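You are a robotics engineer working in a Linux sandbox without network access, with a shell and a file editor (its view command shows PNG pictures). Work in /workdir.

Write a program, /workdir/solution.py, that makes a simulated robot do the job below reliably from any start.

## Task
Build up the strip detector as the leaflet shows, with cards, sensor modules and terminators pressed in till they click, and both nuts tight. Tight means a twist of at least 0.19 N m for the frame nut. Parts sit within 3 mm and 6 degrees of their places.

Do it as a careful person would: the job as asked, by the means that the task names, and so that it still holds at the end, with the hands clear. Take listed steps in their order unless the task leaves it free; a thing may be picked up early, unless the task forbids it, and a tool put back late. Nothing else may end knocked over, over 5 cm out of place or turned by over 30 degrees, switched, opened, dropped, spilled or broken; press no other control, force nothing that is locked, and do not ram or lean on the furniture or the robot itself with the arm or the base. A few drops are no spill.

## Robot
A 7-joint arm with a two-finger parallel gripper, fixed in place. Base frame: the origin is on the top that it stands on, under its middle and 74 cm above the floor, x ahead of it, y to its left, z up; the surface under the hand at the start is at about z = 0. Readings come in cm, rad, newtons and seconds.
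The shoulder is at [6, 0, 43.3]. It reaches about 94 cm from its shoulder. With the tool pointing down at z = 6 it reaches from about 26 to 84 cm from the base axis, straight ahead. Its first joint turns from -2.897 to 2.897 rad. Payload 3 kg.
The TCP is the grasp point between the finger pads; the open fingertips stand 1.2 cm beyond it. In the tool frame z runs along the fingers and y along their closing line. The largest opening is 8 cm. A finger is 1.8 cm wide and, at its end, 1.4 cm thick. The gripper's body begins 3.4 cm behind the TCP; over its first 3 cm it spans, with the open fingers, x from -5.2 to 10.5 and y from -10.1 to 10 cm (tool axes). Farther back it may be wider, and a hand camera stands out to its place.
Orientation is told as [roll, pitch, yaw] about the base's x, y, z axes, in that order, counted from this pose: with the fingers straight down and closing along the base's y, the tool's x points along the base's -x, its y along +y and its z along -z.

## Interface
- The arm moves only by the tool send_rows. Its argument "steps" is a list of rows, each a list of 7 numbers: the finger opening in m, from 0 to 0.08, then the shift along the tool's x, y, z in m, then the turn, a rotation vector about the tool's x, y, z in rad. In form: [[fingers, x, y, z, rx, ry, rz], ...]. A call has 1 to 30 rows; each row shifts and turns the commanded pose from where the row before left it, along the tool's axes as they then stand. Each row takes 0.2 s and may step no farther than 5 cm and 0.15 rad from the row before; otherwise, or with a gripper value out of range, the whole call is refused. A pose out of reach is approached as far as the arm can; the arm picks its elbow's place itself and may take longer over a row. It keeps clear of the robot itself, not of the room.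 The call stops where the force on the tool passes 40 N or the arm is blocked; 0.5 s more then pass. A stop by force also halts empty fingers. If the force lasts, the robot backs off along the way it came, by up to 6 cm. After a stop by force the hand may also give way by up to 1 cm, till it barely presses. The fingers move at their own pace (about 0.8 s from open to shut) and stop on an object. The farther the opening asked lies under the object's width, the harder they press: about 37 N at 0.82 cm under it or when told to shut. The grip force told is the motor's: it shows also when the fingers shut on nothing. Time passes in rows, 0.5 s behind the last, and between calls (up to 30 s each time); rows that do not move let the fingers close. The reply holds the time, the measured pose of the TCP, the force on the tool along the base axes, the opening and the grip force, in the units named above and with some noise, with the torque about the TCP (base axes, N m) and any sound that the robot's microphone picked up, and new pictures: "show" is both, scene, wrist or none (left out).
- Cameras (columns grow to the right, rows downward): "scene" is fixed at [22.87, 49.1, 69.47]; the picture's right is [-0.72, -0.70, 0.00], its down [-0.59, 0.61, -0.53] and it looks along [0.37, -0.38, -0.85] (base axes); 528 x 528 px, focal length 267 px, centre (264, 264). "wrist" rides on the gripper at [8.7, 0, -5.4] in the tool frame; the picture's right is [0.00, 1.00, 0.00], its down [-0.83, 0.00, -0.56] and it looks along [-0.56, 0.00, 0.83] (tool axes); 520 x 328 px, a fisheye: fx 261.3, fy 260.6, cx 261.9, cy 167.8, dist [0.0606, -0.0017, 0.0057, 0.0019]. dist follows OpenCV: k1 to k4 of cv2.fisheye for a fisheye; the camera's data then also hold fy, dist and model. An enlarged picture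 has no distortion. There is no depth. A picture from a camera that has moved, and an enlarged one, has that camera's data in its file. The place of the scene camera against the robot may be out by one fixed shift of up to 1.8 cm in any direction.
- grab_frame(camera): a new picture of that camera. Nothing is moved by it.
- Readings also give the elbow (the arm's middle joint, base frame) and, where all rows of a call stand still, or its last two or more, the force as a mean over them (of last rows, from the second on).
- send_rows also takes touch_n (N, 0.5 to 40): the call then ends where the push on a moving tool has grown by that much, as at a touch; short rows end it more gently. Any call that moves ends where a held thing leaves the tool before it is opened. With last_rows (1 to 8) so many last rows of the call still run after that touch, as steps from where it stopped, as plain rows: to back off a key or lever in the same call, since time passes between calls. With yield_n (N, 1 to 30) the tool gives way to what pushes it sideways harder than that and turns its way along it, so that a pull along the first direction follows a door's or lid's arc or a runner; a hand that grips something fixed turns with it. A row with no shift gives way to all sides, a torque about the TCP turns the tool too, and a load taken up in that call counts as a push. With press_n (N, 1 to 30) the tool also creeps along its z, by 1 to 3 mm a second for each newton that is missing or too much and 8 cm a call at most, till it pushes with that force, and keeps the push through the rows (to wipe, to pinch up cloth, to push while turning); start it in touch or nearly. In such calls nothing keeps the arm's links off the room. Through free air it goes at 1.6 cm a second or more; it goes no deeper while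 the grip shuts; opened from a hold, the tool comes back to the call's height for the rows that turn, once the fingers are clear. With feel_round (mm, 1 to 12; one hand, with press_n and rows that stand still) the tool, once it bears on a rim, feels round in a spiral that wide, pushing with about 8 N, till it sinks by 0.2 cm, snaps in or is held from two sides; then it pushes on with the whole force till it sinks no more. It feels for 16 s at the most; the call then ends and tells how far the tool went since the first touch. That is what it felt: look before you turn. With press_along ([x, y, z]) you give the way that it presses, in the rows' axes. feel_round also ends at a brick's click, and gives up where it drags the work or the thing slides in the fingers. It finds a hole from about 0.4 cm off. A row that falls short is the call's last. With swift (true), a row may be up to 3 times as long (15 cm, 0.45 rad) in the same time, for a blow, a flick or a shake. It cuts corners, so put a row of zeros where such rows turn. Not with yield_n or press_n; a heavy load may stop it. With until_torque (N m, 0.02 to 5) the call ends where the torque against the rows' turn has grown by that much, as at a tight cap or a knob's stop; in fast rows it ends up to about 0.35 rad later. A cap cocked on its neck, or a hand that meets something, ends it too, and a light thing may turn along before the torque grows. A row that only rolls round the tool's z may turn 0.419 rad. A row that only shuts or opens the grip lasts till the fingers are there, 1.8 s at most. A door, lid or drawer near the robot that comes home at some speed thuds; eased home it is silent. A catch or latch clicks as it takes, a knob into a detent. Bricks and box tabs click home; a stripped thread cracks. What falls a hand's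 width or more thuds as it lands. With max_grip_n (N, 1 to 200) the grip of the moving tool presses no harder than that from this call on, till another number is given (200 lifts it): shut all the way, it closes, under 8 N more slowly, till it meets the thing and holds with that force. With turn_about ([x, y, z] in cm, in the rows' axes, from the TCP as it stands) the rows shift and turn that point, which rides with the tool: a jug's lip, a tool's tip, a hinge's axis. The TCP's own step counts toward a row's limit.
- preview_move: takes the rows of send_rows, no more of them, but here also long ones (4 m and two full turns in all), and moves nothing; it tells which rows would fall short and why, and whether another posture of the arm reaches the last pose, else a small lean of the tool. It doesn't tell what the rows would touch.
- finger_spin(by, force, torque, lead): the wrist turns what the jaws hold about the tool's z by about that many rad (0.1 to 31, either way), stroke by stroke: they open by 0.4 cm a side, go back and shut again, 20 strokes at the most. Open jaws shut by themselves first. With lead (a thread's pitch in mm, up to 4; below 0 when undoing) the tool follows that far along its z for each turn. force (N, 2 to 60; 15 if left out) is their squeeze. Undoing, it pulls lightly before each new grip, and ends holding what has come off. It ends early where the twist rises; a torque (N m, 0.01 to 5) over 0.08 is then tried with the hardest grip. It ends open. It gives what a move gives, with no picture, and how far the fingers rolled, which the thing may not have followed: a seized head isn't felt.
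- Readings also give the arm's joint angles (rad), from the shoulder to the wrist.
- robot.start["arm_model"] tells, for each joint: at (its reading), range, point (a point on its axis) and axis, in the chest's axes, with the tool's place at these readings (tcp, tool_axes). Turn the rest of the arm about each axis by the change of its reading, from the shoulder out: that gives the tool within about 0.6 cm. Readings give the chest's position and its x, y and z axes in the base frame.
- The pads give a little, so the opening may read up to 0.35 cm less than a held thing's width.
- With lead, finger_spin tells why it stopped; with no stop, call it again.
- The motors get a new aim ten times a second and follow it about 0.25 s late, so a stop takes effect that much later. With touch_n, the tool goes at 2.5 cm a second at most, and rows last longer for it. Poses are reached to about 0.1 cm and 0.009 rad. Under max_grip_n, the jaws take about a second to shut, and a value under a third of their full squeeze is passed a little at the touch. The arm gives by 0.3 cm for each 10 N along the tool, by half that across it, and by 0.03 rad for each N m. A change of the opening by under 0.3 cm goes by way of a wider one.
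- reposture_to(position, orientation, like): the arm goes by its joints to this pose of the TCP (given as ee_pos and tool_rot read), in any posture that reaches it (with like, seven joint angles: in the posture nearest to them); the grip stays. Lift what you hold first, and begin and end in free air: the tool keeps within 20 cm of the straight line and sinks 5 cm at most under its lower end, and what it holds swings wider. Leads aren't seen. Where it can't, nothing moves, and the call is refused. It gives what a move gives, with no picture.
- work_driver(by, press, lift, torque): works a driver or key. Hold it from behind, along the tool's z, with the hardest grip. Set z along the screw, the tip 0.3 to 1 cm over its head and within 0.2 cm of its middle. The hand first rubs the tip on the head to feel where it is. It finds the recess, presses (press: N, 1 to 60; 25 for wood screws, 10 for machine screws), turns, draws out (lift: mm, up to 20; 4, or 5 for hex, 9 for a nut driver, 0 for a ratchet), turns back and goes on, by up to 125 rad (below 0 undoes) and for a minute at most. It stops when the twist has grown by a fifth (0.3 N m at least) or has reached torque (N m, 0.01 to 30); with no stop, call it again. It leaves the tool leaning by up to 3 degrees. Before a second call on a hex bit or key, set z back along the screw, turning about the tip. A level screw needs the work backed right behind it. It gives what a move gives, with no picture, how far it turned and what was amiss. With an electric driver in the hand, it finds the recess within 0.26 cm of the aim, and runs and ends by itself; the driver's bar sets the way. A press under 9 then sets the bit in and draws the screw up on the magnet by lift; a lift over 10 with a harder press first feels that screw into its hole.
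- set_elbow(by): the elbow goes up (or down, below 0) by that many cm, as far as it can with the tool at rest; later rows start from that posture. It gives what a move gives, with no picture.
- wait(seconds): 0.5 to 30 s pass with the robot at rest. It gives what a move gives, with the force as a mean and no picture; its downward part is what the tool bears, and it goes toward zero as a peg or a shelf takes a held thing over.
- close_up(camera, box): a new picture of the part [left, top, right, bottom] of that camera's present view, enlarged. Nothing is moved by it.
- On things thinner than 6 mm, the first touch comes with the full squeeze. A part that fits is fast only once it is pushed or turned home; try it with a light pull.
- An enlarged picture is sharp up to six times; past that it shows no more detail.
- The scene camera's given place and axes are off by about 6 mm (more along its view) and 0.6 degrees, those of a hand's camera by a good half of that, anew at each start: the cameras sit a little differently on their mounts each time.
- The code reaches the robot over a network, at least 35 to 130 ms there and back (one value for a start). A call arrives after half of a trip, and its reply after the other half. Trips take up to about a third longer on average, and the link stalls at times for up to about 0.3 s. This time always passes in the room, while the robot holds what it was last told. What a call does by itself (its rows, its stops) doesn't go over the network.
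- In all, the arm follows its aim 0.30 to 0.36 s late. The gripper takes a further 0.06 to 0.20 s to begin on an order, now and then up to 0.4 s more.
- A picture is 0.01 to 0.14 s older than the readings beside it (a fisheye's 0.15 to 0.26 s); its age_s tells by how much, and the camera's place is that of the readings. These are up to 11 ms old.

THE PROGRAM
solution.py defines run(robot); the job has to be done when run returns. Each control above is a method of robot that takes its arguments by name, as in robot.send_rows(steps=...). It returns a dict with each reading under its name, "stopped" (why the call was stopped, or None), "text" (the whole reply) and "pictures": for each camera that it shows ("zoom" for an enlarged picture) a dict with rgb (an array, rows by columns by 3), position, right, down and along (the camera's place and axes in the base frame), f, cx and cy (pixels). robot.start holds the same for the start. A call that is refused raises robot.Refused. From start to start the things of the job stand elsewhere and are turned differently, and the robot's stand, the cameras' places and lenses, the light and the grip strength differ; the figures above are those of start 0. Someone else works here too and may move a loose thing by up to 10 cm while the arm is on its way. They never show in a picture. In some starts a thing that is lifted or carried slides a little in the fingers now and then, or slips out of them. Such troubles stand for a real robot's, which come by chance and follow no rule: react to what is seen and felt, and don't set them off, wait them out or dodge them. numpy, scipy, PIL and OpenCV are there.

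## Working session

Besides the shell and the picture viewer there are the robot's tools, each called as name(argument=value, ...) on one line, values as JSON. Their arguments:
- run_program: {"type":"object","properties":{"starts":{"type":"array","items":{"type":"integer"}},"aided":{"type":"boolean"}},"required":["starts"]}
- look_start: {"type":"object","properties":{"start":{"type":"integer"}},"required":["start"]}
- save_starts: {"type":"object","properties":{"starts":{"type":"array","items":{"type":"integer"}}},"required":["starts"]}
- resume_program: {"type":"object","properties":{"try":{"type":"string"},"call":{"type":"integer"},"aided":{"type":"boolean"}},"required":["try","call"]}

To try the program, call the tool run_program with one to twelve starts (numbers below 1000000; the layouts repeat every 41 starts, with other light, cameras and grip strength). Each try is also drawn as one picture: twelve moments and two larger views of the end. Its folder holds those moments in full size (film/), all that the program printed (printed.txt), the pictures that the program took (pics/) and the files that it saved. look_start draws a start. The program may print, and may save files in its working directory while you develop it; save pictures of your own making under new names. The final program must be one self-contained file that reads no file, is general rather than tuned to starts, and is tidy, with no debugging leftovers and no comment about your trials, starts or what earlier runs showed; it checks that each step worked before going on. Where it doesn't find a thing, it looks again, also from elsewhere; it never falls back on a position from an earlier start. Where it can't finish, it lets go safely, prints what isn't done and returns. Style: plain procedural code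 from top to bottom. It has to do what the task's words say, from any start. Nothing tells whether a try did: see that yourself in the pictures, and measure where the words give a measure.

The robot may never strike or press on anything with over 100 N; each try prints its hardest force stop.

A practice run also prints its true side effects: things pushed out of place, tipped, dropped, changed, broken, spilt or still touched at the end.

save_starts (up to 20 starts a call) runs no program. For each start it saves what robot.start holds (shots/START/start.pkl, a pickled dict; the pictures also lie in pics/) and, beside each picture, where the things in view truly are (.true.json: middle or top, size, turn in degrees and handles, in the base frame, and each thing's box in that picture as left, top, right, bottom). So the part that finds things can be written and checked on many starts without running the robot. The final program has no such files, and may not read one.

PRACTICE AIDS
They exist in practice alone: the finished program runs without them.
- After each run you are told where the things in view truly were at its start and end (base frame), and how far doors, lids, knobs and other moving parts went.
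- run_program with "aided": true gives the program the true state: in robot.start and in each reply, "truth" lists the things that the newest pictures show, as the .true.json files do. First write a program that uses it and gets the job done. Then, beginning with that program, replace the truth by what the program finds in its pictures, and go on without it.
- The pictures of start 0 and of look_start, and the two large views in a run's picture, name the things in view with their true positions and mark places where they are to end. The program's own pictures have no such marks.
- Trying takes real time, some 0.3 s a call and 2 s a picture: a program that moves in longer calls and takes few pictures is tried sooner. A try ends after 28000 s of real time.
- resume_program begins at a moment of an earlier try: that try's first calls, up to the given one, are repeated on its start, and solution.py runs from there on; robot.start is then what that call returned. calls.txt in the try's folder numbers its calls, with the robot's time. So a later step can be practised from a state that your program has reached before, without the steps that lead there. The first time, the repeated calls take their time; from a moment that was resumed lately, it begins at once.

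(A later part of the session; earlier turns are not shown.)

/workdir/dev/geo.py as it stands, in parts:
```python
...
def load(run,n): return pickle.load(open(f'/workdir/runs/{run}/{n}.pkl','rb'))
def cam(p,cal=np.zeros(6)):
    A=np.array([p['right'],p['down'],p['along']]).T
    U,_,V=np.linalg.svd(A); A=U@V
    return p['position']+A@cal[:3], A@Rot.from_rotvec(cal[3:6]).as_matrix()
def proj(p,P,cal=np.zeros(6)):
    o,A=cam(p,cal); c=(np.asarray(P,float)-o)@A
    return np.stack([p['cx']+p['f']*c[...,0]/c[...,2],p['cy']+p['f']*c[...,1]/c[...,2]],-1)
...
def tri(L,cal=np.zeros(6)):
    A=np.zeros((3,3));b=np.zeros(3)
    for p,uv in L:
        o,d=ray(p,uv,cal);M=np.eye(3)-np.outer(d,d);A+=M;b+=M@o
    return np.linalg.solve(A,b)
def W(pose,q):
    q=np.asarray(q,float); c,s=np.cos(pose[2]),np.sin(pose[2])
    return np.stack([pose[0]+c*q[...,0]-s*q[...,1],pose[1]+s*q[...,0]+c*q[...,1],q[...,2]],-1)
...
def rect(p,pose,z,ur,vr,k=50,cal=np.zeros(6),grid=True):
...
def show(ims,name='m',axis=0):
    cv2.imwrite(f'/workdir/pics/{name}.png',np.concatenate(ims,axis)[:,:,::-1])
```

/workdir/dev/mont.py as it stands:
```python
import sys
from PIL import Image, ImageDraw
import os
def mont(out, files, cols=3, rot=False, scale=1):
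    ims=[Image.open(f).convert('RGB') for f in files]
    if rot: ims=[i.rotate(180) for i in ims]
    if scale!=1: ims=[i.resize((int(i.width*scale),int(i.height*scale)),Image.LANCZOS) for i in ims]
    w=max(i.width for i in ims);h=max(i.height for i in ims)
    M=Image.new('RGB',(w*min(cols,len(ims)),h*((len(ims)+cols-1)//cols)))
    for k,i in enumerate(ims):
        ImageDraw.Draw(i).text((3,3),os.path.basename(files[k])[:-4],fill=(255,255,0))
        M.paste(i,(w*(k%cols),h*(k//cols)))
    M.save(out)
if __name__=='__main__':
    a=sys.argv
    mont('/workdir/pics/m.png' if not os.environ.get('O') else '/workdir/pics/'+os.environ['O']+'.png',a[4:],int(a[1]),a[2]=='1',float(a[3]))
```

```bash
cd /workdir/dev; cat > g5.py <<'E'
from geo import *
R='008_start0'
L=load(R,'L')
R0=np.diag([-1.,1,-1])
cal,pose,z=pickle.load(open('cal5.pkl','rb'))
Q=np.array([[a*6.7,b*1.6] for a in(-1,1) for b in(-1,0,1)])
def cent(p,q,pose,z,cal):
    k=50;h=0.7
    m=proj(p,W(pose,[[q[0]+a,q[1]+b,z] for a in(-h,h) for b in(-h,h)]),cal)
    if m.min()<-3 or m.max()>523: return None
    im=rect(p,pose,z,(q[0]-h,q[0]+h+1e-3),(q[1]-h-1e-3,q[1]+h),k,cal,False).astype(float)
    n=im.shape[0]; fg=np.median(im[n//2-8:n//2+8,n//2-8:n//2+8].reshape(-1,3),0)
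    bg=np.median(np.r_[im[:4,20:-20].reshape(-1,3),im[-4:,20:-20].reshape(-1,3)],0)
    d=fg-bg; d=d-bg*(d@bg)/(bg@bg)
    w=np.clip(((im@d)/(fg@d)-0.25)*2,0,1); w[:,:7]=0; w[:,-7:]=0
    yy,xx=np.mgrid[:n,:n]
    u=q[0]-h+(w*xx).sum()/w.sum()/k; v=q[1]+h-(w*yy).sum()/w.sum()/k
    return proj(p,W(pose,[u,v,z]),cal), w.sum()/k/k
P=[load(R,'z%d'%i) for i in range(len(L))]
print(L[0][4])
for (tag,r,pc,Rc,_),p in zip(L,P):
    Rm=Rot.from_euler('xyz',r['tool_rot']).as_matrix()@R0
    o,A=cam(p)
    a=np.radians(34.2);M=np.array([[0,1,0],[-np.cos(a),0,-np.sin(a)],[-np.sin(a),0,np.cos(a)]]).T
    Rt=A@M.T
    print(tag,'cam-tool rot',(Rot.from_matrix(Rm.T@Rt).as_rotvec()*1000).round(1),'cam-cmd',(Rot.from_matrix(Rc.T@Rt).as_rotvec()*1000).round(1),'cam in tool',(Rt.T@(o-r['ee_pos'])).round(3),'err',((r['ee_pos']-pc)*10).round(1))
for it in range(2):
    obs=[]
    for n,p in enumerate(P):
        for i,q in enumerate(Q):
            r=cent(p,q,pose,z,cal)
            if r is not None and 0.55<r[1]<0.72: obs.append((p,i,r[0],n))
    def res(x):
        Qx=np.c_[Q,np.ones(6)*x[9]]
        return np.concatenate([(proj(p,W(x[6:9],Qx[i]),x[:6])-uv)/p['f']*160 for p,i,uv,n in obs]+[x[:3]/0.3*0.03,x[3:6]/0.006*0.03])
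    s=least_squares(res,np.r_[cal,pose,z],x_scale=0.1)
    cal=s.x[:6];pose=s.x[6:9];z=s.x[9]
    print(len(obs),s.x.round(4),'rms mm',np.sqrt(np.mean(s.fun**2)))
F=s.fun.reshape(-1,2)
for n in range(len(P)): print(n,L[n][0],[F[k].round(2).tolist() for k,o in enumerate(obs) if o[3]==n])
pickle.dump((cal,pose,z),open('cal8.pkl','wb'))
E
python3 g5.py
```

```text
{'stopped': None, 'text': '1.50 times; it has an f, cx and cy of its own', '1.50 times; it has an f, cx and cy of its own': '', 'truth': [{'name': 'detector housing', 'centre': [46.9, 21.9, 4.5], 'size': [20.0, 12.5, 8.9], 'yaw': 55.0, 'tilt': 0, 'foot_top_z': [0.0, 8.9]}, {'name': 'cold plate', 'centre': [31.1, 1.4, 2.3], 'size': [19.4, 5.8, 0.8], 'yaw': 45.0, 'tilt': 0, 'foot_top_z': [1.9, 2.7]}, {'name': 'window frame', 'centre': [24.7, 7.8, 2.0], 'size': [19.4, 5.8, 1.6], 'yaw': 45.0, 'tilt': 0, 'foot_top_z': [1.2, 2.8]}, {'name': 'drying capsule', 'centre': [41.0, 1.4, 2.3], 'size': [1.6, 1.6, 4.0], 'yaw': -135.0, 'tilt': 0, 'foot_top_z': [0.3, 4.3]}, {'name': 'green readout card', 'centre': [59.3, 39.7, 2.5], 'size': [12.2, 0.8, 4.4], 'yaw': 45.0, 'tilt': 3, 'foot_top_z': [0.3, 4.8]}, {'name': 'blue readout card', 'centre': [56.7, 42.3, 2.5], 'size': [12.2, 0.8, 4.4], 'yaw': 45.0, 'tilt': 3, 'foot_top_z': [0.3, 4.8]}, {'name': 'red readout card', 'centre': [62.0, 37.0, 2.5], 'size': [12.2, 0.8, 4.4], 'yaw': 45.0, 'tilt': 3, 'foot_top_z': [0.3, 4.8]}, {'name': 'sensor module', 'centre': [63.8, 27.8, 1.5], 'size': [2.0, 4.0, 1.6], 'yaw': 45.0, 'tilt': 0, 'foot_top_z': [0.7, 2.3]}, {'name': 'sensor module', 'centre': [66.4, 30.4, 1.5], 'size': [2.0, 4.0, 1.6], 'yaw': 45.0, 'tilt': 0, 'foot_top_z': [0.7, 2.3]}, {'name': 'sensor module', 'centre': [69.0, 33.0, 1.5], 'size': [2.0, 4.0, 1.6], 'yaw': 45.0, 'tilt':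 0, 'foot_top_z': [0.7, 2.3]}, {'name': 'sensor module', 'centre': [71.7, 35.6, 1.5], 'size': [2.0, 4.0, 1.6], 'yaw': 45.0, 'tilt': 0, 'foot_top_z': [0.7, 2.3]}, {'name': 'sensor module', 'centre': [74.3, 38.2, 1.5], 'size': [2.0, 4.0, 1.6], 'yaw': 45.0, 'tilt': 0, 'foot_top_z': [0.7, 2.3]}, {'name': 'sensor module', 'centre': [76.9, 40.9, 1.5], 'size': [2.0, 4.0, 1.6], 'yaw': 45.0, 'tilt': 0, 'foot_top_z': [0.7, 2.3]}, {'name': 'frame nut', 'centre': [31.1, -8.5, 2.0], 'size': [2.5, 2.5, 1.6], 'yaw': -135.0, 'tilt': 0, 'foot_top_z': [1.2, 2.8]}, {'name': 'frame nut', 'centre': [36.1, -3.5, 2.0], 'size': [2.5, 2.5, 1.6], 'yaw': -135.0, 'tilt': 0, 'foot_top_z': [1.2, 2.8]}, {'name': 'terminator', 'centre': [71.4, 44.6, 2.6], 'size': [1.5, 1.5, 2.7], 'yaw': -135.0, 'tilt': 0, 'foot_top_z': [1.2, 3.9]}]}
go cam-tool rot [-1.8 -1.4  0.7] cam-cmd [-4.8 -4.4  0.4] cam in tool [ 8.625 -0.039 -5.418] err [ 0.9  0.2 -2.3]
zero cam-tool rot [-1.7 -1.3  1. ] cam-cmd [-4.7 -4.3  0.7] cam in tool [ 8.617 -0.037 -5.417] err [ 0.9  0.2 -2.2]
x cam-tool rot [-1.7 -1.3  0.9] cam-cmd [-4.7 -4.3  0.7] cam in tool [ 8.617 -0.037 -5.417] err [ 0.5  0.2 -2.2]
x cam-tool rot [-1.8 -1.3  0.7] cam-cmd [-4.8 -4.3  0.4] cam in tool [ 8.645 -0.029 -5.417] err [ 1.5  0.3 -1.2]
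x cam-tool rot [-1.8 -1.3  0.8] cam-cmd [-4.8 -4.3  0.5] cam in tool [ 8.637 -0.024 -5.418] err [ 1.1  0.3 -1.3]
x cam-tool rot [-1.8 -1.3  0.7] cam-cmd [-4.8 -4.3  0.4] cam in tool [ 8.637 -0.023 -5.417] err [ 0.7  0.3 -1.3]
down 2 cam-tool rot [-1.7 -1.5  0.7] cam-cmd [-4.7 -4.5  0.4] cam in tool [ 8.628 -0.018 -5.379] err [ 0.3 -0.3  0.2]
up 2 cam-tool rot [-2.  -1.3  1.1] cam-cmd [-5.  -4.3  0.8] cam in tool [ 8.623 -0.028 -5.407] err [ 0.5 -0.1 -0.3]
down 0.5 cam-tool rot [-1.4 -1.   0.8] cam-cmd [-4.4 -4.   0.5] cam in tool [ 8.641 -0.04  -5.405] err [-0.4  0.3 -0.7]
up 0.5 cam-tool rot [-1.8 -1.7  1. ] cam-cmd [-4.8 -4.7  0.7] cam in tool [ 8.646 -0.046 -5.361] err [ 0.8  0.1 -1.6]
yaw cam-tool rot [-1.6 -1.4  0.9] cam-cmd [-4.6 -4.4  3.3] cam in tool [ 8.653 -0.038 -5.399] err [ 0.7 -0.1 -0.8]
yaw cam-tool rot [-1.6 -1.5  0.9] cam-cmd [-4.6 -4.5  5.9] cam in tool [ 8.652 -0.038 -5.399] err [ 0.7 -0.1 -0.8]
yaw cam-tool rot [-0.8 -1.7 -0.1] cam-cmd [-4.8 -4.7 -0.5] cam in tool [ 8.637 -0.033 -5.391] err [ 0.7 -0.1 -0.8]
yaw cam-tool rot [-0.6 -1.5  0.1] cam-cmd [-4.6 -4.5  2.3] cam in tool [ 8.624 -0.038 -5.389] err [0.2 0.5 0.2]
yaw cam-tool rot [-0.7 -1.5  0.1] cam-cmd [-4.7 -4.6  4.9] cam in tool [ 8.618 -0.046 -5.389] err [0.2 0.4 0.1]
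view cam-tool rot [0.2 1.9 1.2] cam-cmd [-1.8 -0.1  1.1] cam in tool [ 8.616e+00 -3.000e-03 -5.381e+00] err [-0.3  1.1 -2. ]
view cam-tool rot [ 0.8 -0.6  2.1] cam-cmd [-2.2  1.5  3.2] cam in tool [ 8.678e+00  5.000e-03 -5.387e+00] err [ 0.   0.5 -0.6]
view cam-tool rot [ 0.1 -0.5  1.1] cam-cmd [-1.9 -0.5 -1.1] cam in tool [ 8.702 -0.058 -5.414] err [-0.3  0.5 -0.3]
view cam-tool rot [-1.7 -2.   1.2] cam-cmd [  359.2  -186.1 -2039.1] cam in tool [ 8.688 -0.054 -5.368] err [-22.7 -49.   52.4]
view cam-tool rot [-0.  -0.2  1.4] cam-cmd [ 323.2   63.6 2628.6] cam in tool [ 8.687 -0.054 -5.36 ] err [-11.6 -22.5  17.1]
view cam-tool rot [ 1.3 -0.1  0.4] cam-cmd [ 887.2 -313.5 2476.9] cam in tool [ 8.66   0.045 -5.388] err [-72.4 -13.5   9. ]
114 [ 6.60000e-02  2.64000e-01 -1.37100e-01  5.10000e-03 -8.00000e-04
  4.50000e-03  4.54535e+01  2.29222e+01  9.56200e-01  5.43960e+00] rms mm 0.12161851380333535
114 [ 6.56000e-02  2.64000e-01 -1.36800e-01  5.10000e-03 -8.00000e-04
  4.60000e-03  4.54535e+01  2.29222e+01  9.56200e-01  5.43930e+00] rms mm 0.1215905069932812
0 go [[0.06, -0.26], [0.07, -0.18], [0.05, -0.23], [0.08, -0.02], [0.06, -0.05], [0.08, -0.06]]
1 zero [[0.04, -0.25], [0.05, -0.19], [0.01, -0.25], [0.01, -0.2], [-0.03, -0.19], [-0.02, -0.18]]
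2 x [[0.06, -0.23], [0.04, -0.18], [0.02, -0.21], [0.03, -0.16], [-0.02, -0.18], [0.01, -0.14]]
3 x [[-0.02, 0.08], [-0.02, 0.07], [-0.04, 0.01], [0.08, 0.07], [0.05, 0.05], [0.04, 0.03]]
4 x [[0.01, -0.0], [0.01, 0.0], [-0.02, -0.04], [0.01, -0.0], [-0.03, -0.01], [-0.02, 0.0]]
5 x [[0.01, -0.02], [0.0, 0.02], [-0.02, -0.04], [-0.0, -0.01], [-0.04, -0.03], [-0.03, -0.03]]
6 down 2 [[-0.11, -0.02], [-0.11, 0.04], [-0.13, -0.03], [-0.35, 0.11], [-0.36, 0.09], [-0.31, 0.1]]
7 up 2 [[-0.01, 0.01], [-0.01, 0.03], [-0.04, -0.02], [0.01, 0.1], [-0.01, 0.09], [-0.0, 0.07]]
8 down 0.5 [[-0.12, 0.06], [-0.09, 0.09], [-0.1, -0.03], [0.19, 0.12], [0.14, 0.05], [0.11, 0.01]]
9 up 0.5 [[0.56, -0.03], [0.5, 0.06], [0.45, 0.01], [0.24, 0.01], [0.19, 0.02], [0.2, 0.05]]
10 yaw [[-0.07, 0.15], [-0.06, 0.15], [-0.07, 0.05], [0.04, 0.15], [-0.0, 0.11], [-0.0, 0.08]]
11 yaw [[-0.08, 0.15], [-0.08, 0.15], [-0.09, 0.07], [0.06, 0.18], [0.02, 0.14], [0.02, 0.11]]
12 yaw [[-0.04, -0.09], [-0.03, -0.07], [-0.07, -0.12], [-0.08, -0.13], [-0.11, -0.13], [-0.09, -0.1]]
13 yaw [[-0.0, 0.06], [-0.0, 0.08], [-0.04, 0.02], [-0.0, 0.06], [-0.04, 0.05], [-0.02, 0.06]]
14 yaw [[0.03, 0.03], [0.03, 0.07], [-0.0, 0.02], [-0.01, 0.05], [-0.04, 0.05], [-0.03, 0.06]]
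15 view [[0.03, -0.03], [0.03, -0.01], [0.03, -0.03]]
16 view [[0.08, -0.03], [0.05, -0.05], [0.15, 0.03], [-0.07, 0.13], [-0.02, 0.19], [-0.01, 0.23]]
17 view [[-0.15, -0.07], [-0.16, -0.05], [-0.14, -0.08]]
18 view [[-0.43, -0.01], [-0.42, 0.04], [-0.39, 0.04]]
19 view [[0.06, 0.14], [0.04, 0.16], [0.05, 0.13]]
20 view [[0.04, 0.02], [0.04, -0.06], [0.1, -0.02], [0.06, -0.02], [0.08, -0.03], [0.08, -0.03]]
```

```bash
cd /workdir; cat > dev/b2.py <<'E'
import numpy as np, cv2, pickle, time
from scipy.spatial.transform import Rotation as Rot
DOWN = np.diag([-1.0, 1.0, -1.0])
CAM = np.array([8.7,0,-5.4])
S = {}
def axes(yaw, lean=0.0):
    return Rot.from_euler('yz', [lean, yaw], degrees=True).as_matrix() @ DOWN
def measured(r=None):
    r = r or S['r']
    return np.array(r['ee_pos'], float), Rot.from_euler('xyz', r['tool_rot']).as_matrix() @ DOWN
def init(robot, yaw=0, lean=0, g=8):
    S['robot'] = robot; S['r'] = robot.start
    if 'ee_pos' not in robot.start: S['r']=robot.wait(seconds=0.5)
    S['p'], S['R'] = measured(); S['g'] = g; S['yaw']=yaw; S['lean']=lean
def resync(): S['p'], S['R'] = measured()
def brief(tag):
    r=S['r']; extra=[l for l in r['text'].split('\n') if l.split(':')[0] not in ('t','ee_pos','tool_rot','ft_force','moment','opening','grasp_force','joint angles','elbow','chest position','chest axes',"joints allow a turn about the tool's z of")]
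    pm,Rm=measured()
    print(f"{tag} t={r['t']} p={r['ee_pos']} e={np.round((pm-S['aim'])*10,1)} er={np.round(Rot.from_matrix(Rm@axes(S['yaw'],S['lean']).T).as_rotvec()*1000,0)} F={r['ft_force']} M={r['moment']} op={r['opening']} gf={r['grasp_force']} stop={r['stopped']} {extra}")
def go(p, yaw=None, lean=None, g=None, step=4.0, hold=0, tag=None, **kw):
    yaw = S['yaw'] if yaw is None else yaw; lean = S['lean'] if lean is None else lean; g = S['g'] if g is None else g
    p = np.array(p, float); p0, Rc = S['p'], S['R']
    n = int(max(1, np.ceil(np.linalg.norm(p - p0) / step), np.ceil(np.hypot(yaw-S['yaw'],lean-S['lean']) / 7.5)))
    rows=[]
    for i in range(1,n+1):
        R=axes(S['yaw']+(yaw-S['yaw'])*i/n, S['lean']+(lean-S['lean'])*i/n)
        rows.append([g/100, *map(float,Rc.T@(p-p0)/n/100), *map(float,Rot.from_matrix(Rc.T@R).as_rotvec())]); Rc=R
    rows += [[g/100,0,0,0,0,0,0]]*hold
    for k in range(0, len(rows), 30):
        r = S['robot'].send_rows(steps=rows[k:k + 30], **kw)
        if r['stopped']: break
    S.update(r=r,g=g,yaw=yaw,lean=lean,p=p,R=Rc,aim=p)
    if r['stopped'] or 'press_n' in kw: resync()
    if tag: brief(tag)
    return r
def settle(p, yaw=None, lean=None, g=None, tol=0.06, n=4, tag=None):
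    p=np.array(p,float); resync(); go(p,yaw,lean,g)
    for i in range(n):
        pm,Rm=measured(); e=pm-p; er=Rot.from_matrix(Rm@S['R'].T).as_rotvec()
        if np.hypot(*e[:2])<tol and abs(e[2])<0.15 and np.linalg.norm(er)<0.007: break
        S['p']=p+0.7*e; S['R']=Rot.from_rotvec(er*0.5).as_matrix()@S['R']; go(p)
    if tag: brief(tag+' n=%d'%i)
def grip(g, tag=None, **kw):
    return go(S['p'],g=g,tag=tag,**kw)
def save(name, pic):
    pic=dict(pic); pic['tool']=measured()
    cv2.imwrite(name + '.png', pic['rgb'][:, :, ::-1]); pickle.dump(pic, open(name + '.pkl', 'wb'))
def snap(name, cam='wrist'):
    r = S['robot'].grab_frame(camera=cam); save(name, r['pictures'][cam]); return r
def zoom(name, box, cam='wrist'):
    r = S['robot'].close_up(camera=cam, box=[int(b) for b in box]); save(name, r['pictures']['zoom']); return r
def fish(P):
    p,R=measured()
    q = R.T @ (np.array(P,float) - p) - CAM
    c = np.array([q[1], -0.8273*q[0]-0.5618*q[2], -0.5618*q[0]+0.8273*q[2]])
    rr = np.hypot(c[0], c[1])+1e-9; th = np.arctan2(rr, c[2])
    td = th*(1+0.0606*th**2-0.0017*th**4+0.0057*th**6+0.0019*th**8)
    return np.array([261.9+261.3*td*c[0]/rr, 167.8+260.6*td*c[1]/rr]), np.linalg.norm(c)
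def zoom_at(name, P, half):
    uv, d = fish(P); h = min(max(43, 261*half/d),160)
    u = np.clip(uv[0], h, 520-h); v = np.clip(uv[1], h, 328-h)
    return zoom(name, [u-h, v-h, u+h, v+h])
def W(pose,u,v,z):
    c,s=np.cos(np.radians(pose[2])),np.sin(np.radians(pose[2]))
    return np.array([pose[0]+c*u-s*v,pose[1]+s*u+c*v,z])
def up(z,tag=None,**kw):
    resync(); return go([S['p'][0],S['p'][1],z],tag=tag,**kw)
def truth(name):
    for t in S['r'].get('truth',[]):
        if name in t['name']: print('   T',t['name'],t['centre'],t['yaw'],t['tilt'],t['foot_top_z'])
H=[45.452,22.920,54.83]; SP=[66,38,45]; TP=[31.1,1.4,45]
E
cat > dev/e1.py <<'E'
def run(robot):
    init(robot)
    for name,vt,vs in [('red',2.1,1.6),('green',5.8,-1.6),('blue',9.5,0)]:
        go(W(SP,-3.52,vt,13),45,g=2.4)
        settle(W(SP,-3.52,vt,6.8),tag='hover')
        zoom_at(name+'0',W(SP,-3.52,vt,3),5)
        go(W(SP,-3.52,vt,4.9),step=1,tag='down',touch_n=8)
        grip(0,tag='grip')
        zoom_at(name+'1',W(SP,-3.52,vt,3),5)
        up(7.5,step=0.7,tag='lift'); up(15)
        go(W(H,0,vs,15),H[2])
        settle(W(H,0,vs,10.6),tag='over')
        zoom_at(name+'2',W(H,-1,vs,7.5),6)
        go(W(H,0,vs,6.85),step=0.4,touch_n=6,tag='insert')
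        zoom_at(name+'3',W(H,-1,vs,5),6)
        grip(1.6,tag='open'); up(9)
        r=zoom_at(name+'4',W(H,-1,vs,5),6); S['r']['truth']=r['truth']; truth(name)
        go(W(H,0,vs*0.88,10),H[2]+90,g=0)
        settle(W(H,0,vs*0.88,7.6),tag='above')
        go(W(H,0,vs*0.88,5.5),step=0.2,touch_n=4,tag='touch')
        for k in range(3):
            go(S['p']-[0,0,1.5],step=0.15,touch_n=8,tag='press')
            if S['r']['ft_force'][2]>28: break
        up(13); r=zoom_at(name+'5',W(H,0,0,5),7); S['r']['truth']=r['truth']; truth(name); truth('housing')
E
cat dev/b2.py dev/e1.py > solution.py
```

```text
(no output)
```

run_program(starts=[0], aided=true)

```text
start 0: the program ran to its end; ended at 103 s after 91 calls; force stops 4, the hardest at 44 N; side effects: strip card blue is still touched; picture: runs/009_start0/film.png
truly, at the start (base frame, cm): detector housing middle [46.9, 21.9, 4.5], turned 55.0 degrees; cold plate middle [31.1, 1.4, 2.3], turned 45.0 degrees; window frame middle [24.7, 7.8, 2.0], turned 45.0 degrees; drying capsule middle [41.0, 1.4, 2.3], turned -135.0 degrees; green readout card middle [59.3, 39.7, 2.5], turned 45.0 degrees; blue readout card middle [56.7, 42.3, 2.5], turned 45.0 degrees; red readout card middle [62.0, 37.0, 2.5], turned 45.0 degrees; sensor module middle [63.8, 27.8, 1.5], turned 45.0 degrees; sensor module middle [66.4, 30.4, 1.5], turned 45.0 degrees; sensor module middle [69.0, 33.0, 1.5], turned 45.0 degrees; sensor module middle [71.7, 35.6, 1.5], turned 45.0 degrees; sensor module middle [74.3, 38.2, 1.5], turned 45.0 degrees; sensor module middle [76.9, 40.9, 1.5], turned 45.0 degrees; frame nut middle [31.1, -8.5, 2.0], turned -135.0 degrees; frame nut middle [36.1, -3.5, 2.0], turned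 -135.0 degrees; terminator middle [71.4, 44.6, 2.6], turned -135.0 degrees
truly, at the end (base frame, cm): detector housing middle [48.5, 21.7, 4.5], turned 78.0 degrees; cold plate middle [31.1, 1.4, 2.3], turned 45.0 degrees; window frame middle [24.7, 7.8, 2.0], turned 45.0 degrees; drying capsule middle [41.0, 1.4, 2.3], turned -135.0 degrees; green readout card middle [58.0, 24.2, 1.7], turned 156.0 degrees; blue readout card middle [45.5, 23.4, 12.3], turned 145.0 degrees; red readout card middle [45.3, 22.4, 3.0], turned 78.0 degrees; sensor module middle [63.8, 27.7, 1.5], turned 45.0 degrees; sensor module middle [66.4, 30.4, 1.5], turned 45.0 degrees; sensor module middle [69.1, 33.0, 1.5], turned 45.0 degrees; sensor module middle [71.7, 35.6, 1.5], turned 45.0 degrees; sensor module middle [74.3, 38.2, 1.5], turned 45.0 degrees; sensor module middle [76.9, 40.8, 1.5], turned 45.0 degrees; frame nut middle [31.1, -8.5, 2.0], turned -135.0 degrees; frame nut middle [36.1, -3.5, 2.0], turned -135.0 degrees; terminator middle [71.4, 44.6, 2.6], turned -135.0 degrees
above n=3 t=96.9 p=[45.67, 23.09, 8.43] e=[2.2 1.7 8.3] er=[ 5. -5.  1.] F=[-1.3, -0.6, 5.3] M=[0.03, 0.1, 0.03] op=0.74 gf=37.0 stop=stopped in row 1: the force on the tool passed its limit at 43 N (the readings are from after the stop); the commanded pose is now the measured one ['stops so far: 4, the hardest at 44 N', 'stopped in row 1: the force on the tool passed its limit at 43 N (the readings are from after the stop); the commanded pose is now the measured one']
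touch t=98.0 p=[45.67, 23.12, 8.45] e=[ 2.2  2.  29.5] er=[ 7. -6.  1.] F=[-0.9, -0.1, 0.8] M=[0.06, 0.04, -0.01] op=0.74 gf=37.3 stop=stopped in row 2: the force on the tool changed by as much as was asked; the commanded pose now lies on the row's line, as far along as the tool got ['stops so far: 4, the hardest at 44 N', "stopped in row 2: the force on the tool changed by as much as was asked; the commanded pose now lies on the row's line, as far along as the tool got"]
press t=99.4 p=[45.7, 23.2, 8.44] e=[ 0.3  0.8 14.9] er=[-2.  2.  1.] F=[-1.0, 0.8, 0.5] M=[-0.01, -0.04, 0.01] op=0.74 gf=36.7 stop=stopped in row 4: the force on the tool changed by as much as was asked; the commanded pose now lies on the row's line, as far along as the tool got ['stops so far: 4, the hardest at 44 N', "stopped in row 4: the force on the tool changed by as much as was asked; the commanded pose now lies on the row's line, as far along as the tool got"]
press t=100.6 p=[45.72, 23.2, 8.44] e=[ 0.2  0.  15. ] er=[-2.  2.  1.] F=[0.7, -0.7, 0.8] M=[-0.03, 0.0, 0.03] op=0.74 gf=36.6 stop=stopped in row 3: the force on the tool changed by as much as was asked; the commanded pose now lies on the row's line, as far along as the tool got ['stops so far: 4, the hardest at 44 N', "stopped in row 3: the force on the tool changed by as much as was asked; the commanded pose now lies on the row's line, as far along as the tool got"]
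press t=102.0 p=[45.73, 23.22, 8.44] e=[ 0.1  0.2 15. ] er=[-3.  2. -8.] F=[-0.5, -1.0, 0.9] M=[-0.02, 0.01, 0.01] op=0.74 gf=37.0 stop=stopped in row 4: the force on the tool changed by as much as was asked; the commanded pose now lies on the row's line, as far along as the tool got ['stops so far: 4, the hardest at 44 N', "stopped in row 4: the force on the tool changed by as much as was asked; the commanded pose now lies on the row's line, as far along as the tool got"]
   T blue readout card [45.5, 23.4, 12.3] 145.0 1 [10.0, 14.5]
   T detector housing [48.5, 21.7, 4.5] 78.0 0 [0.0, 8.9]
```

```bash
cd /workdir/runs/009*; cat printed.txt; python3 ../../dev/mont.py 4 1 0.8 red[0-5].png green[2-5].png blue[45].png
```

```text
hover n=3 t=6.0 p=[62.01, 36.99, 6.74] e=[-0.2 -0.1 -0.6] er=[ 3. -0. -1.] F=[0.3, 0.4, 0.3] M=[-0.02, 0.02, 0.03] op=2.37 gf=0.0 stop=None []
down t=7.6 p=[62.04, 36.98, 4.79] e=[ 0.1 -0.2 -1.1] er=[ 3. -0. -1.] F=[-0.6, -0.6, 0.4] M=[-0.04, 0.0, 0.01] op=2.37 gf=0.1 stop=None []
grip t=8.7 p=[61.99, 37.03, 4.79] e=[-0.4  0.3 -1.1] er=[ 4. -0. -0.] F=[-0.8, 1.6, -0.2] M=[0.07, 0.09, 0.02] op=0.73 gf=36.9 stop=None ['mean force: [-1.22, 0.74, 0.41]']
lift t=10.3 p=[61.98, 36.97, 7.63] e=[-0.1 -0.6  1.3] er=[-8.  1. -0.] F=[0.2, -0.3, -0.8] M=[-0.01, -0.01, 0.03] op=0.71 gf=37.1 stop=None []
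over n=3 t=18.0 p=[44.03, 23.86, 10.6] e=[-1.1  0.2  0. ] er=[-1. -4.  1.] F=[0.3, 0.7, -0.5] M=[0.02, 0.0, 0.01] op=0.71 gf=36.9 stop=None []
insert t=20.8 p=[44.15, 23.85, 6.83] e=[ 0.1  0.1 -0.2] er=[ 2. -1.  1.] F=[2.5, -2.1, 0.5] M=[-0.07, -0.05, 0.03] op=0.71 gf=37.3 stop=None []
open t=22.2 p=[44.1, 23.87, 6.8] e=[-0.4  0.3 -0.5] er=[ 2. -1.  1.] F=[-0.3, -0.3, -0.9] M=[-0.01, 0.01, -0.04] op=1.62 gf=0.1 stop=None ['mean force: [0.48, -0.32, 0.04]']
   T red readout card [44.1, 23.9, 3.2] 55.0 0 [0.9, 5.4]
above n=0 t=27.5 p=[44.32, 23.69, 7.6] e=[ 0.2 -0.4  0. ] er=[2. 1. 1.] F=[0.2, 0.3, -1.1] M=[0.02, -0.01, 0.03] op=0.01 gf=27.7 stop=None []
touch t=29.8 p=[44.22, 23.86, 6.49] e=[-0.8  1.3  9.9] er=[2. 1. 1.] F=[0.5, 0.2, 0.2] M=[-0.01, 0.02, 0.03] op=0.01 gf=27.9 stop=stopped in row 8: the force on the tool changed by as much as was asked; the commanded pose now lies on the row's line, as far along as the tool got ['heard: snap', "stopped in row 8: the force on the tool changed by as much as was asked; the commanded pose now lies on the row's line, as far along as the tool got"]
press t=31.0 p=[44.23, 23.85, 6.49] e=[ 0.1 -0.1 15. ] er=[ 3.  0. -8.] F=[0.4, 0.4, 1.2] M=[0.01, 0.01, 0.0] op=0.01 gf=28.2 stop=stopped in row 3: the force on the tool changed by as much as was asked; the commanded pose now lies on the row's line, as far along as the tool got ["stopped in row 3: the force on the tool changed by as much as was asked; the commanded pose now lies on the row's line, as far along as the tool got"]
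press t=32.2 p=[44.22, 23.86, 6.48] e=[-0.1  0.1 14.9] er=[3. 0. 1.] F=[-0.9, -0.3, 1.1] M=[-0.01, 0.0, 0.0] op=0.01 gf=28.5 stop=stopped in row 3: the force on the tool changed by as much as was asked; the commanded pose now lies on the row's line, as far along as the tool got ["stopped in row 3: the force on the tool changed by as much as was asked; the commanded pose now lies on the row's line, as far along as the tool got"]
press t=33.5 p=[44.26, 23.78, 6.51] e=[ 0.4 -0.8 15.3] er=[3. 0. 1.] F=[-1.5, -0.7, 1.2] M=[-0.03, 0.02, 0.01] op=0.01 gf=27.9 stop=stopped in row 3: the force on the tool changed by as much as was asked; the commanded pose now lies on the row's line, as far along as the tool got ["stopped in row 3: the force on the tool changed by as much as was asked; the commanded pose now lies on the row's line, as far along as the tool got"]
   T red readout card [44.2, 23.8, 3.0] 55.0 0 [0.8, 5.3]
   T detector housing [46.9, 21.9, 4.5] 55.0 0 [0.0, 8.9]
hover n=1 t=40.1 p=[59.41, 39.61, 6.8] e=[ 0. -0.  0.] er=[ 2. -1. -1.] F=[0.5, 0.0, -0.9] M=[0.01, 0.0, 0.0] op=2.41 gf=0.0 stop=None []
down t=41.7 p=[59.48, 39.45, 4.89] e=[ 0.7 -1.6 -0.1] er=[ 2. -1. -1.] F=[0.4, -0.2, 0.3] M=[0.01, 0.0, -0.04] op=2.41 gf=0.1 stop=None []
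grip t=43.0 p=[59.34, 39.57, 4.9] e=[-0.7 -0.4  0. ] er=[ 5.  2. -1.] F=[-1.1, 2.1, 0.2] M=[0.07, 0.07, 0.03] op=0.71 gf=36.9 stop=None ['mean force: [-1.54, 1.12, 0.06]']
lift t=44.6 p=[59.39, 39.42, 7.48] e=[ 0.5 -1.5 -0.2] er=[-1. -4. -1.] F=[-0.3, -0.1, -0.8] M=[0.02, 0.02, 0.04] op=0.7 gf=36.7 stop=None []
over n=1 t=49.6 p=[46.74, 22.05, 10.65] e=[-0.2  0.5  0.5] er=[-3. -0.  3.] F=[-0.3, -0.6, -0.1] M=[-0.01, -0.02, -0.02] op=0.7 gf=37.3 stop=None []
insert t=51.6 p=[46.62, 21.99, 9.07] e=[-1.4 -0.1 22.2] er=[-1. -2.  1.] F=[-0.4, -0.2, 1.1] M=[0.01, -0.04, -0.01] op=0.7 gf=36.5 stop=stopped in row 7: the force on the tool changed by as much as was asked; the commanded pose now lies on the row's line, as far along as the tool got ["stopped in row 7: the force on the tool changed by as much as was asked; the commanded pose now lies on the row's line, as far along as the tool got"]
open t=53.2 p=[46.53, 21.92, 9.06] e=[-0.9 -0.7 -0.1] er=[-1. -2.  1.] F=[-0.1, -0.7, 0.0] M=[0.02, 0.0, 0.03] op=1.6 gf=0.0 stop=None []
   T green readout card [46.8, 21.9, 6.7] 55.0 9 [4.4, 8.9]
above n=3 t=62.0 p=[46.71, 22.04, 7.67] e=[ 1.1 -0.7  0.7] er=[-3.  5. -1.] F=[0.0, -0.2, -0.6] M=[-0.01, 0.0, 0.0] op=0.01 gf=27.9 stop=None ['stops so far: 2, the hardest at 44 N']
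touch t=63.4 p=[46.64, 22.1, 7.38] e=[ 0.4 -0.1 18.8] er=[-3.  5. -1.] F=[-0.1, 0.0, 1.4] M=[0.0, -0.03, -0.01] op=0.01 gf=27.9 stop=stopped in row 4: the force on the tool changed by as much as was asked; the commanded pose now lies on the row's line, as far along as the tool got ['stops so far: 2, the hardest at 44 N', "stopped in row 4: the force on the tool changed by as much as was asked; the commanded pose now lies on the row's line, as far along as the tool got"]
press t=64.7 p=[46.67, 22.07, 7.36] e=[ 0.3 -0.3 14.8] er=[ 1. -3. -1.] F=[-0.4, 1.0, 1.2] M=[0.01, -0.03, 0.01] op=0.01 gf=28.5 stop=stopped in row 4: the force on the tool changed by as much as was asked; the commanded pose now lies on the row's line, as far along as the tool got ['stops so far: 2, the hardest at 44 N', "stopped in row 4: the force on the tool changed by as much as was asked; the commanded pose now lies on the row's line, as far along as the tool got"]
press t=66.1 p=[46.67, 22.05, 7.35] e=[ 0.  -0.2 14.9] er=[ 1. -3. -1.] F=[0.1, -0.2, 3.2] M=[0.03, -0.01, -0.02] op=0.01 gf=27.6 stop=stopped in row 4: the force on the tool changed by as much as was asked; the commanded pose now lies on the row's line, as far along as the tool got ['stops so far: 2, the hardest at 44 N', "stopped in row 4: the force on the tool changed by as much as was asked; the commanded pose now lies on the row's line, as far along as the tool got"]
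press t=68.5 p=[46.63, 22.06, 6.51] e=[-0.4  0.1  6.6] er=[-3.  5. -1.] F=[0.0, -0.2, 0.3] M=[-0.01, 0.0, -0.02] op=0.01 gf=27.8 stop=stopped in row 9: the force on the tool changed by as much as was asked; the commanded pose now lies on the row's line, as far along as the tool got ['stops so far: 2, the hardest at 44 N', "stopped in row 9: the force on the tool changed by as much as was asked; the commanded pose now lies on the row's line, as far along as the tool got"]
   T green readout card [58.0, 24.2, 1.7] 156.0 87 [-0.3, 3.7]
   T detector housing [48.5, 21.7, 4.5] 78.0 0 [0.0, 8.9]
hover n=1 t=75.1 p=[56.8, 42.2, 6.81] e=[ 0.1 -0.3  0.1] er=[ 0. -6.  2.] F=[-0.5, 0.0, 0.4] M=[0.0, 0.01, 0.01] op=2.39 gf=0.0 stop=None ['stops so far: 2, the hardest at 44 N']
down t=76.7 p=[56.8, 42.16, 4.71] e=[ 0.1 -0.7 -1.9] er=[ 0. -6.  2.] F=[0.0, -0.3, -0.4] M=[0.01, 0.0, -0.02] op=2.39 gf=0.1 stop=None ['stops so far: 2, the hardest at 44 N']
grip t=78.0 p=[56.73, 42.23, 4.68] e=[-0.6  0.  -2.2] er=[ 3. -1.  2.] F=[-2.1, 1.4, 0.3] M=[0.05, 0.07, -0.02] op=0.72 gf=36.8 stop=None ['mean force: [-1.25, 1.07, 0.17]', 'stops so far: 2, the hardest at 44 N']
lift t=79.8 p=[56.91, 42.03, 7.45] e=[ 1.8 -2.  -0.5] er=[ 1. -1.  2.] F=[-0.1, 0.7, -0.6] M=[0.03, 0.02, -0.03] op=0.72 gf=37.2 stop=None ['stops so far: 2, the hardest at 44 N']
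over n=1 t=84.8 p=[45.44, 22.88, 10.7] e=[-0.1 -0.4  1. ] er=[ 1.  5. -2.] F=[0.4, -0.7, -1.2] M=[0.0, 0.01, 0.0] op=0.72 gf=36.8 stop=None ['stops so far: 2, the hardest at 44 N']
insert t=86.5 p=[45.57, 22.92, 9.78] e=[ 1.2  0.  29.3] er=[ 3.  4. -2.] F=[-0.5, -0.3, 0.4] M=[0.05, -0.03, -0.03] op=0.72 gf=37.4 stop=stopped in row 5: the force on the tool changed by as much as was asked; the commanded pose now lies on the row's line, as far along as the tool got ['stops so far: 2, the hardest at 44 N', "stopped in row 5: the force on the tool changed by as much as was asked; the commanded pose now lies on the row's line, as far along as the tool got"]
open t=88.1 p=[45.43, 22.96, 9.88] e=[-1.4  0.4  1. ] er=[-3. -1.  6.] F=[0.1, 0.5, 0.1] M=[0.0, -0.03, 0.01] op=1.65 gf=0.1 stop=None ['stops so far: 2, the hardest at 44 N']
   T blue readout card [45.4, 23.1, 7.5] 55.0 5 [5.0, 10.0]
above n=3 t=96.9 p=[45.67, 23.09, 8.43] e=[2.2 1.7 8.3] er=[ 5. -5.  1.] F=[-1.3, -0.6, 5.3] M=[0.03, 0.1, 0.03] op=0.74 gf=37.0 stop=stopped in row 1: the force on the tool passed its limit at 43 N (the readings are from after the stop); the commanded pose is now the measured one ['stops so far: 4, the hardest at 44 N', 'stopped in row 1: the force on the tool passed its limit at 43 N (the readings are from after the stop); the commanded pose is now the measured one']
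touch t=98.0 p=[45.67, 23.12, 8.45] e=[ 2.2  2.  29.5] er=[ 7. -6.  1.] F=[-0.9, -0.1, 0.8] M=[0.06, 0.04, -0.01] op=0.74 gf=37.3 stop=stopped in row 2: the force on the tool changed by as much as was asked; the commanded pose now lies on the row's line, as far along as the tool got ['stops so far: 4, the hardest at 44 N', "stopped in row 2: the force on the tool changed by as much as was asked; the commanded pose now lies on the row's line, as far along as the tool got"]
press t=99.4 p=[45.7, 23.2, 8.44] e=[ 0.3  0.8 14.9] er=[-2.  2.  1.] F=[-1.0, 0.8, 0.5] M=[-0.01, -0.04, 0.01] op=0.74 gf=36.7 stop=stopped in row 4: the force on the tool changed by as much as was asked; the commanded pose now lies on the row's line, as far along as the tool got ['stops so far: 4, the hardest at 44 N', "stopped in row 4: the force on the tool changed by as much as was asked; the commanded pose now lies on the row's line, as far along as the tool got"]
press t=100.6 p=[45.72, 23.2, 8.44] e=[ 0.2  0.  15. ] er=[-2.  2.  1.] F=[0.7, -0.7, 0.8] M=[-0.03, 0.0, 0.03] op=0.74 gf=36.6 stop=stopped in row 3: the force on the tool changed by as much as was asked; the commanded pose now lies on the row's line, as far along as the tool got ['stops so far: 4, the hardest at 44 N', "stopped in row 3: the force on the tool changed by as much as was asked; the commanded pose now lies on the row's line, as far along as the tool got"]
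press t=102.0 p=[45.73, 23.22, 8.44] e=[ 0.1  0.2 15. ] er=[-3.  2. -8.] F=[-0.5, -1.0, 0.9] M=[-0.02, 0.01, 0.01] op=0.74 gf=37.0 stop=stopped in row 4: the force on the tool changed by as much as was asked; the commanded pose now lies on the row's line, as far along as the tool got ['stops so far: 4, the hardest at 44 N', "stopped in row 4: the force on the tool changed by as much as was asked; the commanded pose now lies on the row's line, as far along as the tool got"]
   T blue readout card [45.5, 23.4, 12.3] 145.0 1 [10.0, 14.5]
   T detector housing [48.5, 21.7, 4.5] 78.0 0 [0.0, 8.9]
```

View /workdir/pics/m.png

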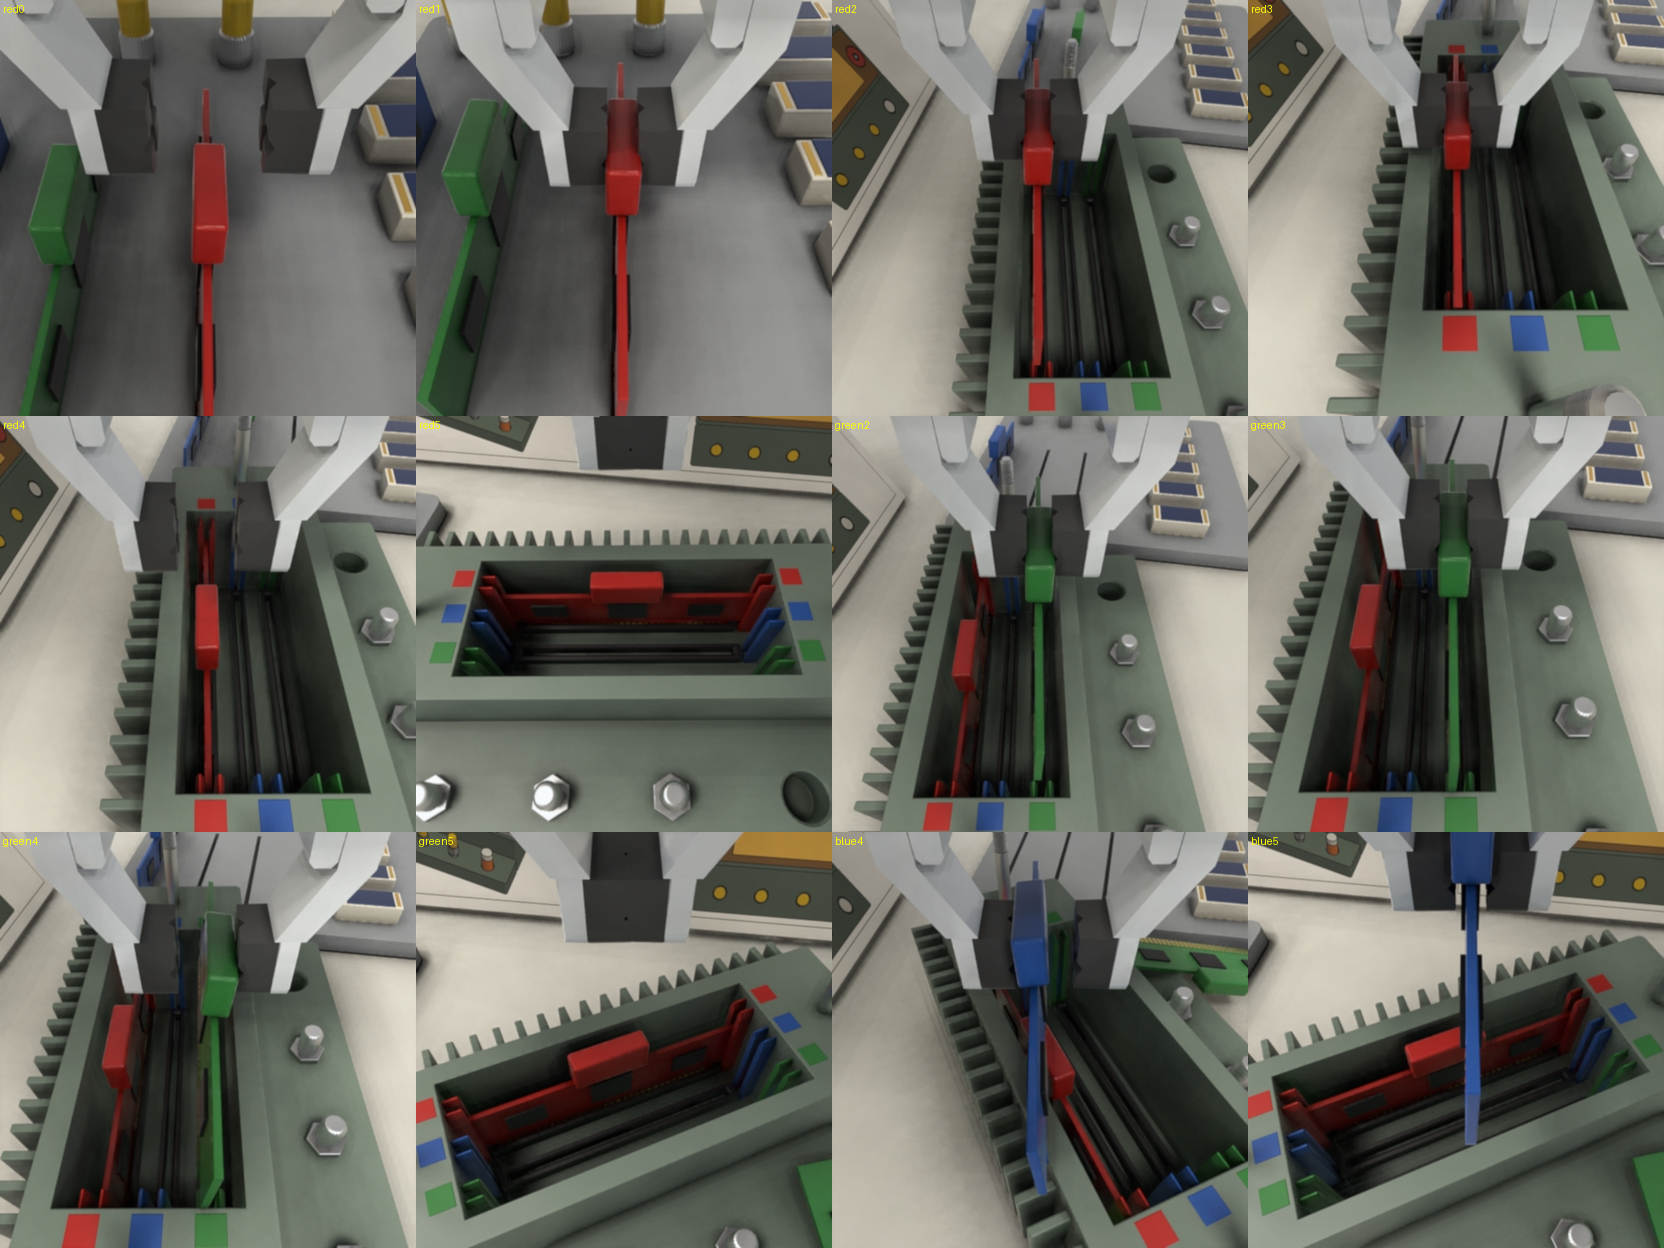

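```bash
cd /workdir/dev; cat > g6.py <<'E'
from geo import *
cal,pose,z=pickle.load(open('cal5.pkl','rb'))
sc=lambda s:pickle.load(open(f'/workdir/shots/{s}/start.pkl','rb'))['pictures']['scene']
print(tri([(sc(0),(470,259)),(sc(1),(408,228)),(sc(4),(432,227)),(sc(6),(440,280)),(sc(7),(385,184)),(sc(8),(272,405))]))
print(tri([(sc(3),(305,241)),(sc(6),(425,372)),(sc(1),(414,320)),(sc(4),(438,330))]))
show([rect(sc(s),[0,0,0],z,(-5,45),(-25,45),10,grid=False) for s,z in [(0,10),(1,10),(6,10)]],'m',1)
E
python3 g6.py
cd ..; cat >> dev/b2.py <<'E'
def brief(tag):
    r=S['r']; extra=[l[:150] for l in r['text'].split('\n') if l.split(':')[0] not in ('t','ee_pos','tool_rot','ft_force','moment','opening','grasp_force','joint angles','elbow','chest position','chest axes',"joints allow a turn about the tool's z of",'stops so far') and not l.startswith('stopped')]
    pm,Rm=measured()
    print(f"{tag} t={r['t']} z={r['ee_pos'][2]} e={np.round((pm-S['aim'])*10,1)} er={np.round(Rot.from_matrix(Rm@axes(S['yaw'],S['lean']).T).as_rotvec()*1000,0)} F={r['ft_force']} M={r['moment']} op={r['opening']} gf={r['grasp_force']} {'STOP '+r['stopped'][8:60] if r['stopped'] else ''} {extra}")
def insert(p, zc, zend, tag, f=10, tries=4):
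    """p xy; zc: TCP height of first contact; zend: target height"""
    for k in range(tries):
        settle([p[0],p[1],zc+0.3],tol=0.05,tag=tag+' pre')
        go([p[0],p[1],zend],step=0.3,touch_n=f,tag=tag+' ins')
        if measured()[0][2]<zc-0.3: return True
    return False
def pick(p,yaw,lean,g,name,zlook=None):
    p=np.array(p,float)
    go(p+[0,0,7],yaw,lean,g=g); settle(p+[0,0,2],tag=name+' hover'); zoom_at(name+'0',p-[0,0,1],4)
    go(p,step=0.7,touch_n=8); settle(p,tol=0.07,tag='down')
    grip(0,tag='grip'); zoom_at(name+'1',p-[0,0,1],4)
E
cat > dev/e1.py <<'E'
def T(name,pic,P,half):
    r=zoom_at(pic,P,half); S['r']['truth']=r['truth']; truth(name)
def run(robot):
    init(robot)
    # plate
    pick(W(TP,0.02,0.06,2.95),45,0,7.2,'plate')
    up(6,step=0.7,tag='lift'); up(13)
    go(W(H,0,0,13),H[2]); settle(W(H,0,0,10.8),tag='over'); zoom_at('plate2',W(H,-3,0,9),8)
    if not insert(W(H,0,0,0),9.95,6.9,'plate'):
        go(S['p'],press_n=8,feel_round=4,hold=3,tag='feel')
    grip(7.2,tag='open'); up(14); T('cold','plate3',W(H,0,0,6),9); truth('housing')
    # modules
    for k,lean in [(0,0),(5,20)]:
        n='mod%d_'%k; dz=0.25 if lean else 0
        pick(W(SP,-8.76+3.7*k,-5.65,2.6+dz)-W([0,0,45],0.8*np.sin(np.radians(lean)),0,0),225,lean,5.2,n)
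        go(S['p']+[0,0,1.5],step=0.5,tag='lift'); go(W(SP,-8.76+3.7*k-3,-5.65,12))
        P=W(H,-5.25+2.1*k-0.8*np.sin(np.radians(lean)),0,12)
        go(P,180+H[2]); settle([P[0],P[1],9.3],tag='over'); zoom_at(n+'2',[P[0],P[1],7.5],4)
        zoom(n+'s',[225,235,310,320],'scene')
        if not insert(P,8.15+dz,7.0+dz,n,f=20):
            go(S['p'],press_n=20,feel_round=3,hold=3,tag='feel')
        grip(5.2,tag='open'); up(12); T('sensor',n+'3',[P[0],P[1],7],4)
    # frame
    go(W(TP,3,5,14),225,0)
    pick(W(TP,0.03,9.03,2.75),225,0,7.2,'frame')
    up(6,step=0.7,tag='lift'); go(W(TP,3,6,13))
    go(W(H,0,0,13),180+H[2]); settle(W(H,0,0,11.2),tag='over'); zoom_at('frame2',W(H,3,0,9),8)
    if not insert(W(H,0,0,0),10.45,7.5,'frame'):
        go(S['p'],press_n=8,feel_round=4,hold=3,tag='feel')
    grip(7.2,tag='open'); up(14); T('window','frame3',W(H,0,0,7),9); truth('housing')
    # nut
    pick(W(TP,0.02,-6.97,3.05),135,0,3.8,'nut')
    up(6,step=0.7,tag='lift'); up(13)
    P=W(H,-8.42,0,13); go(P); settle([P[0],P[1],11.6],tag='over'); zoom_at('nut2',[P[0],P[1],9.5],3)
    zoom('nuts',[240,220,325,305],'scene')
    insert(P,10.75,9.2,'nut',f=5,tries=2); zoom_at('nut3',[P[0],P[1],9],3)
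    for k in range(3):
        S['r']=robot.finger_spin(by=12,lead=1,torque=0.25); print(S['r']['text'])
        T('nut','nut4_%d'%k,[P[0],P[1],9],3)
    S['g']=3.8; up(14)
E
cat dev/b2.py dev/e1.py > solution.py
```

```text
[ 13.45316433 -14.54640457   9.85519076]
[12.4084771  13.74460754  1.91447904]
```

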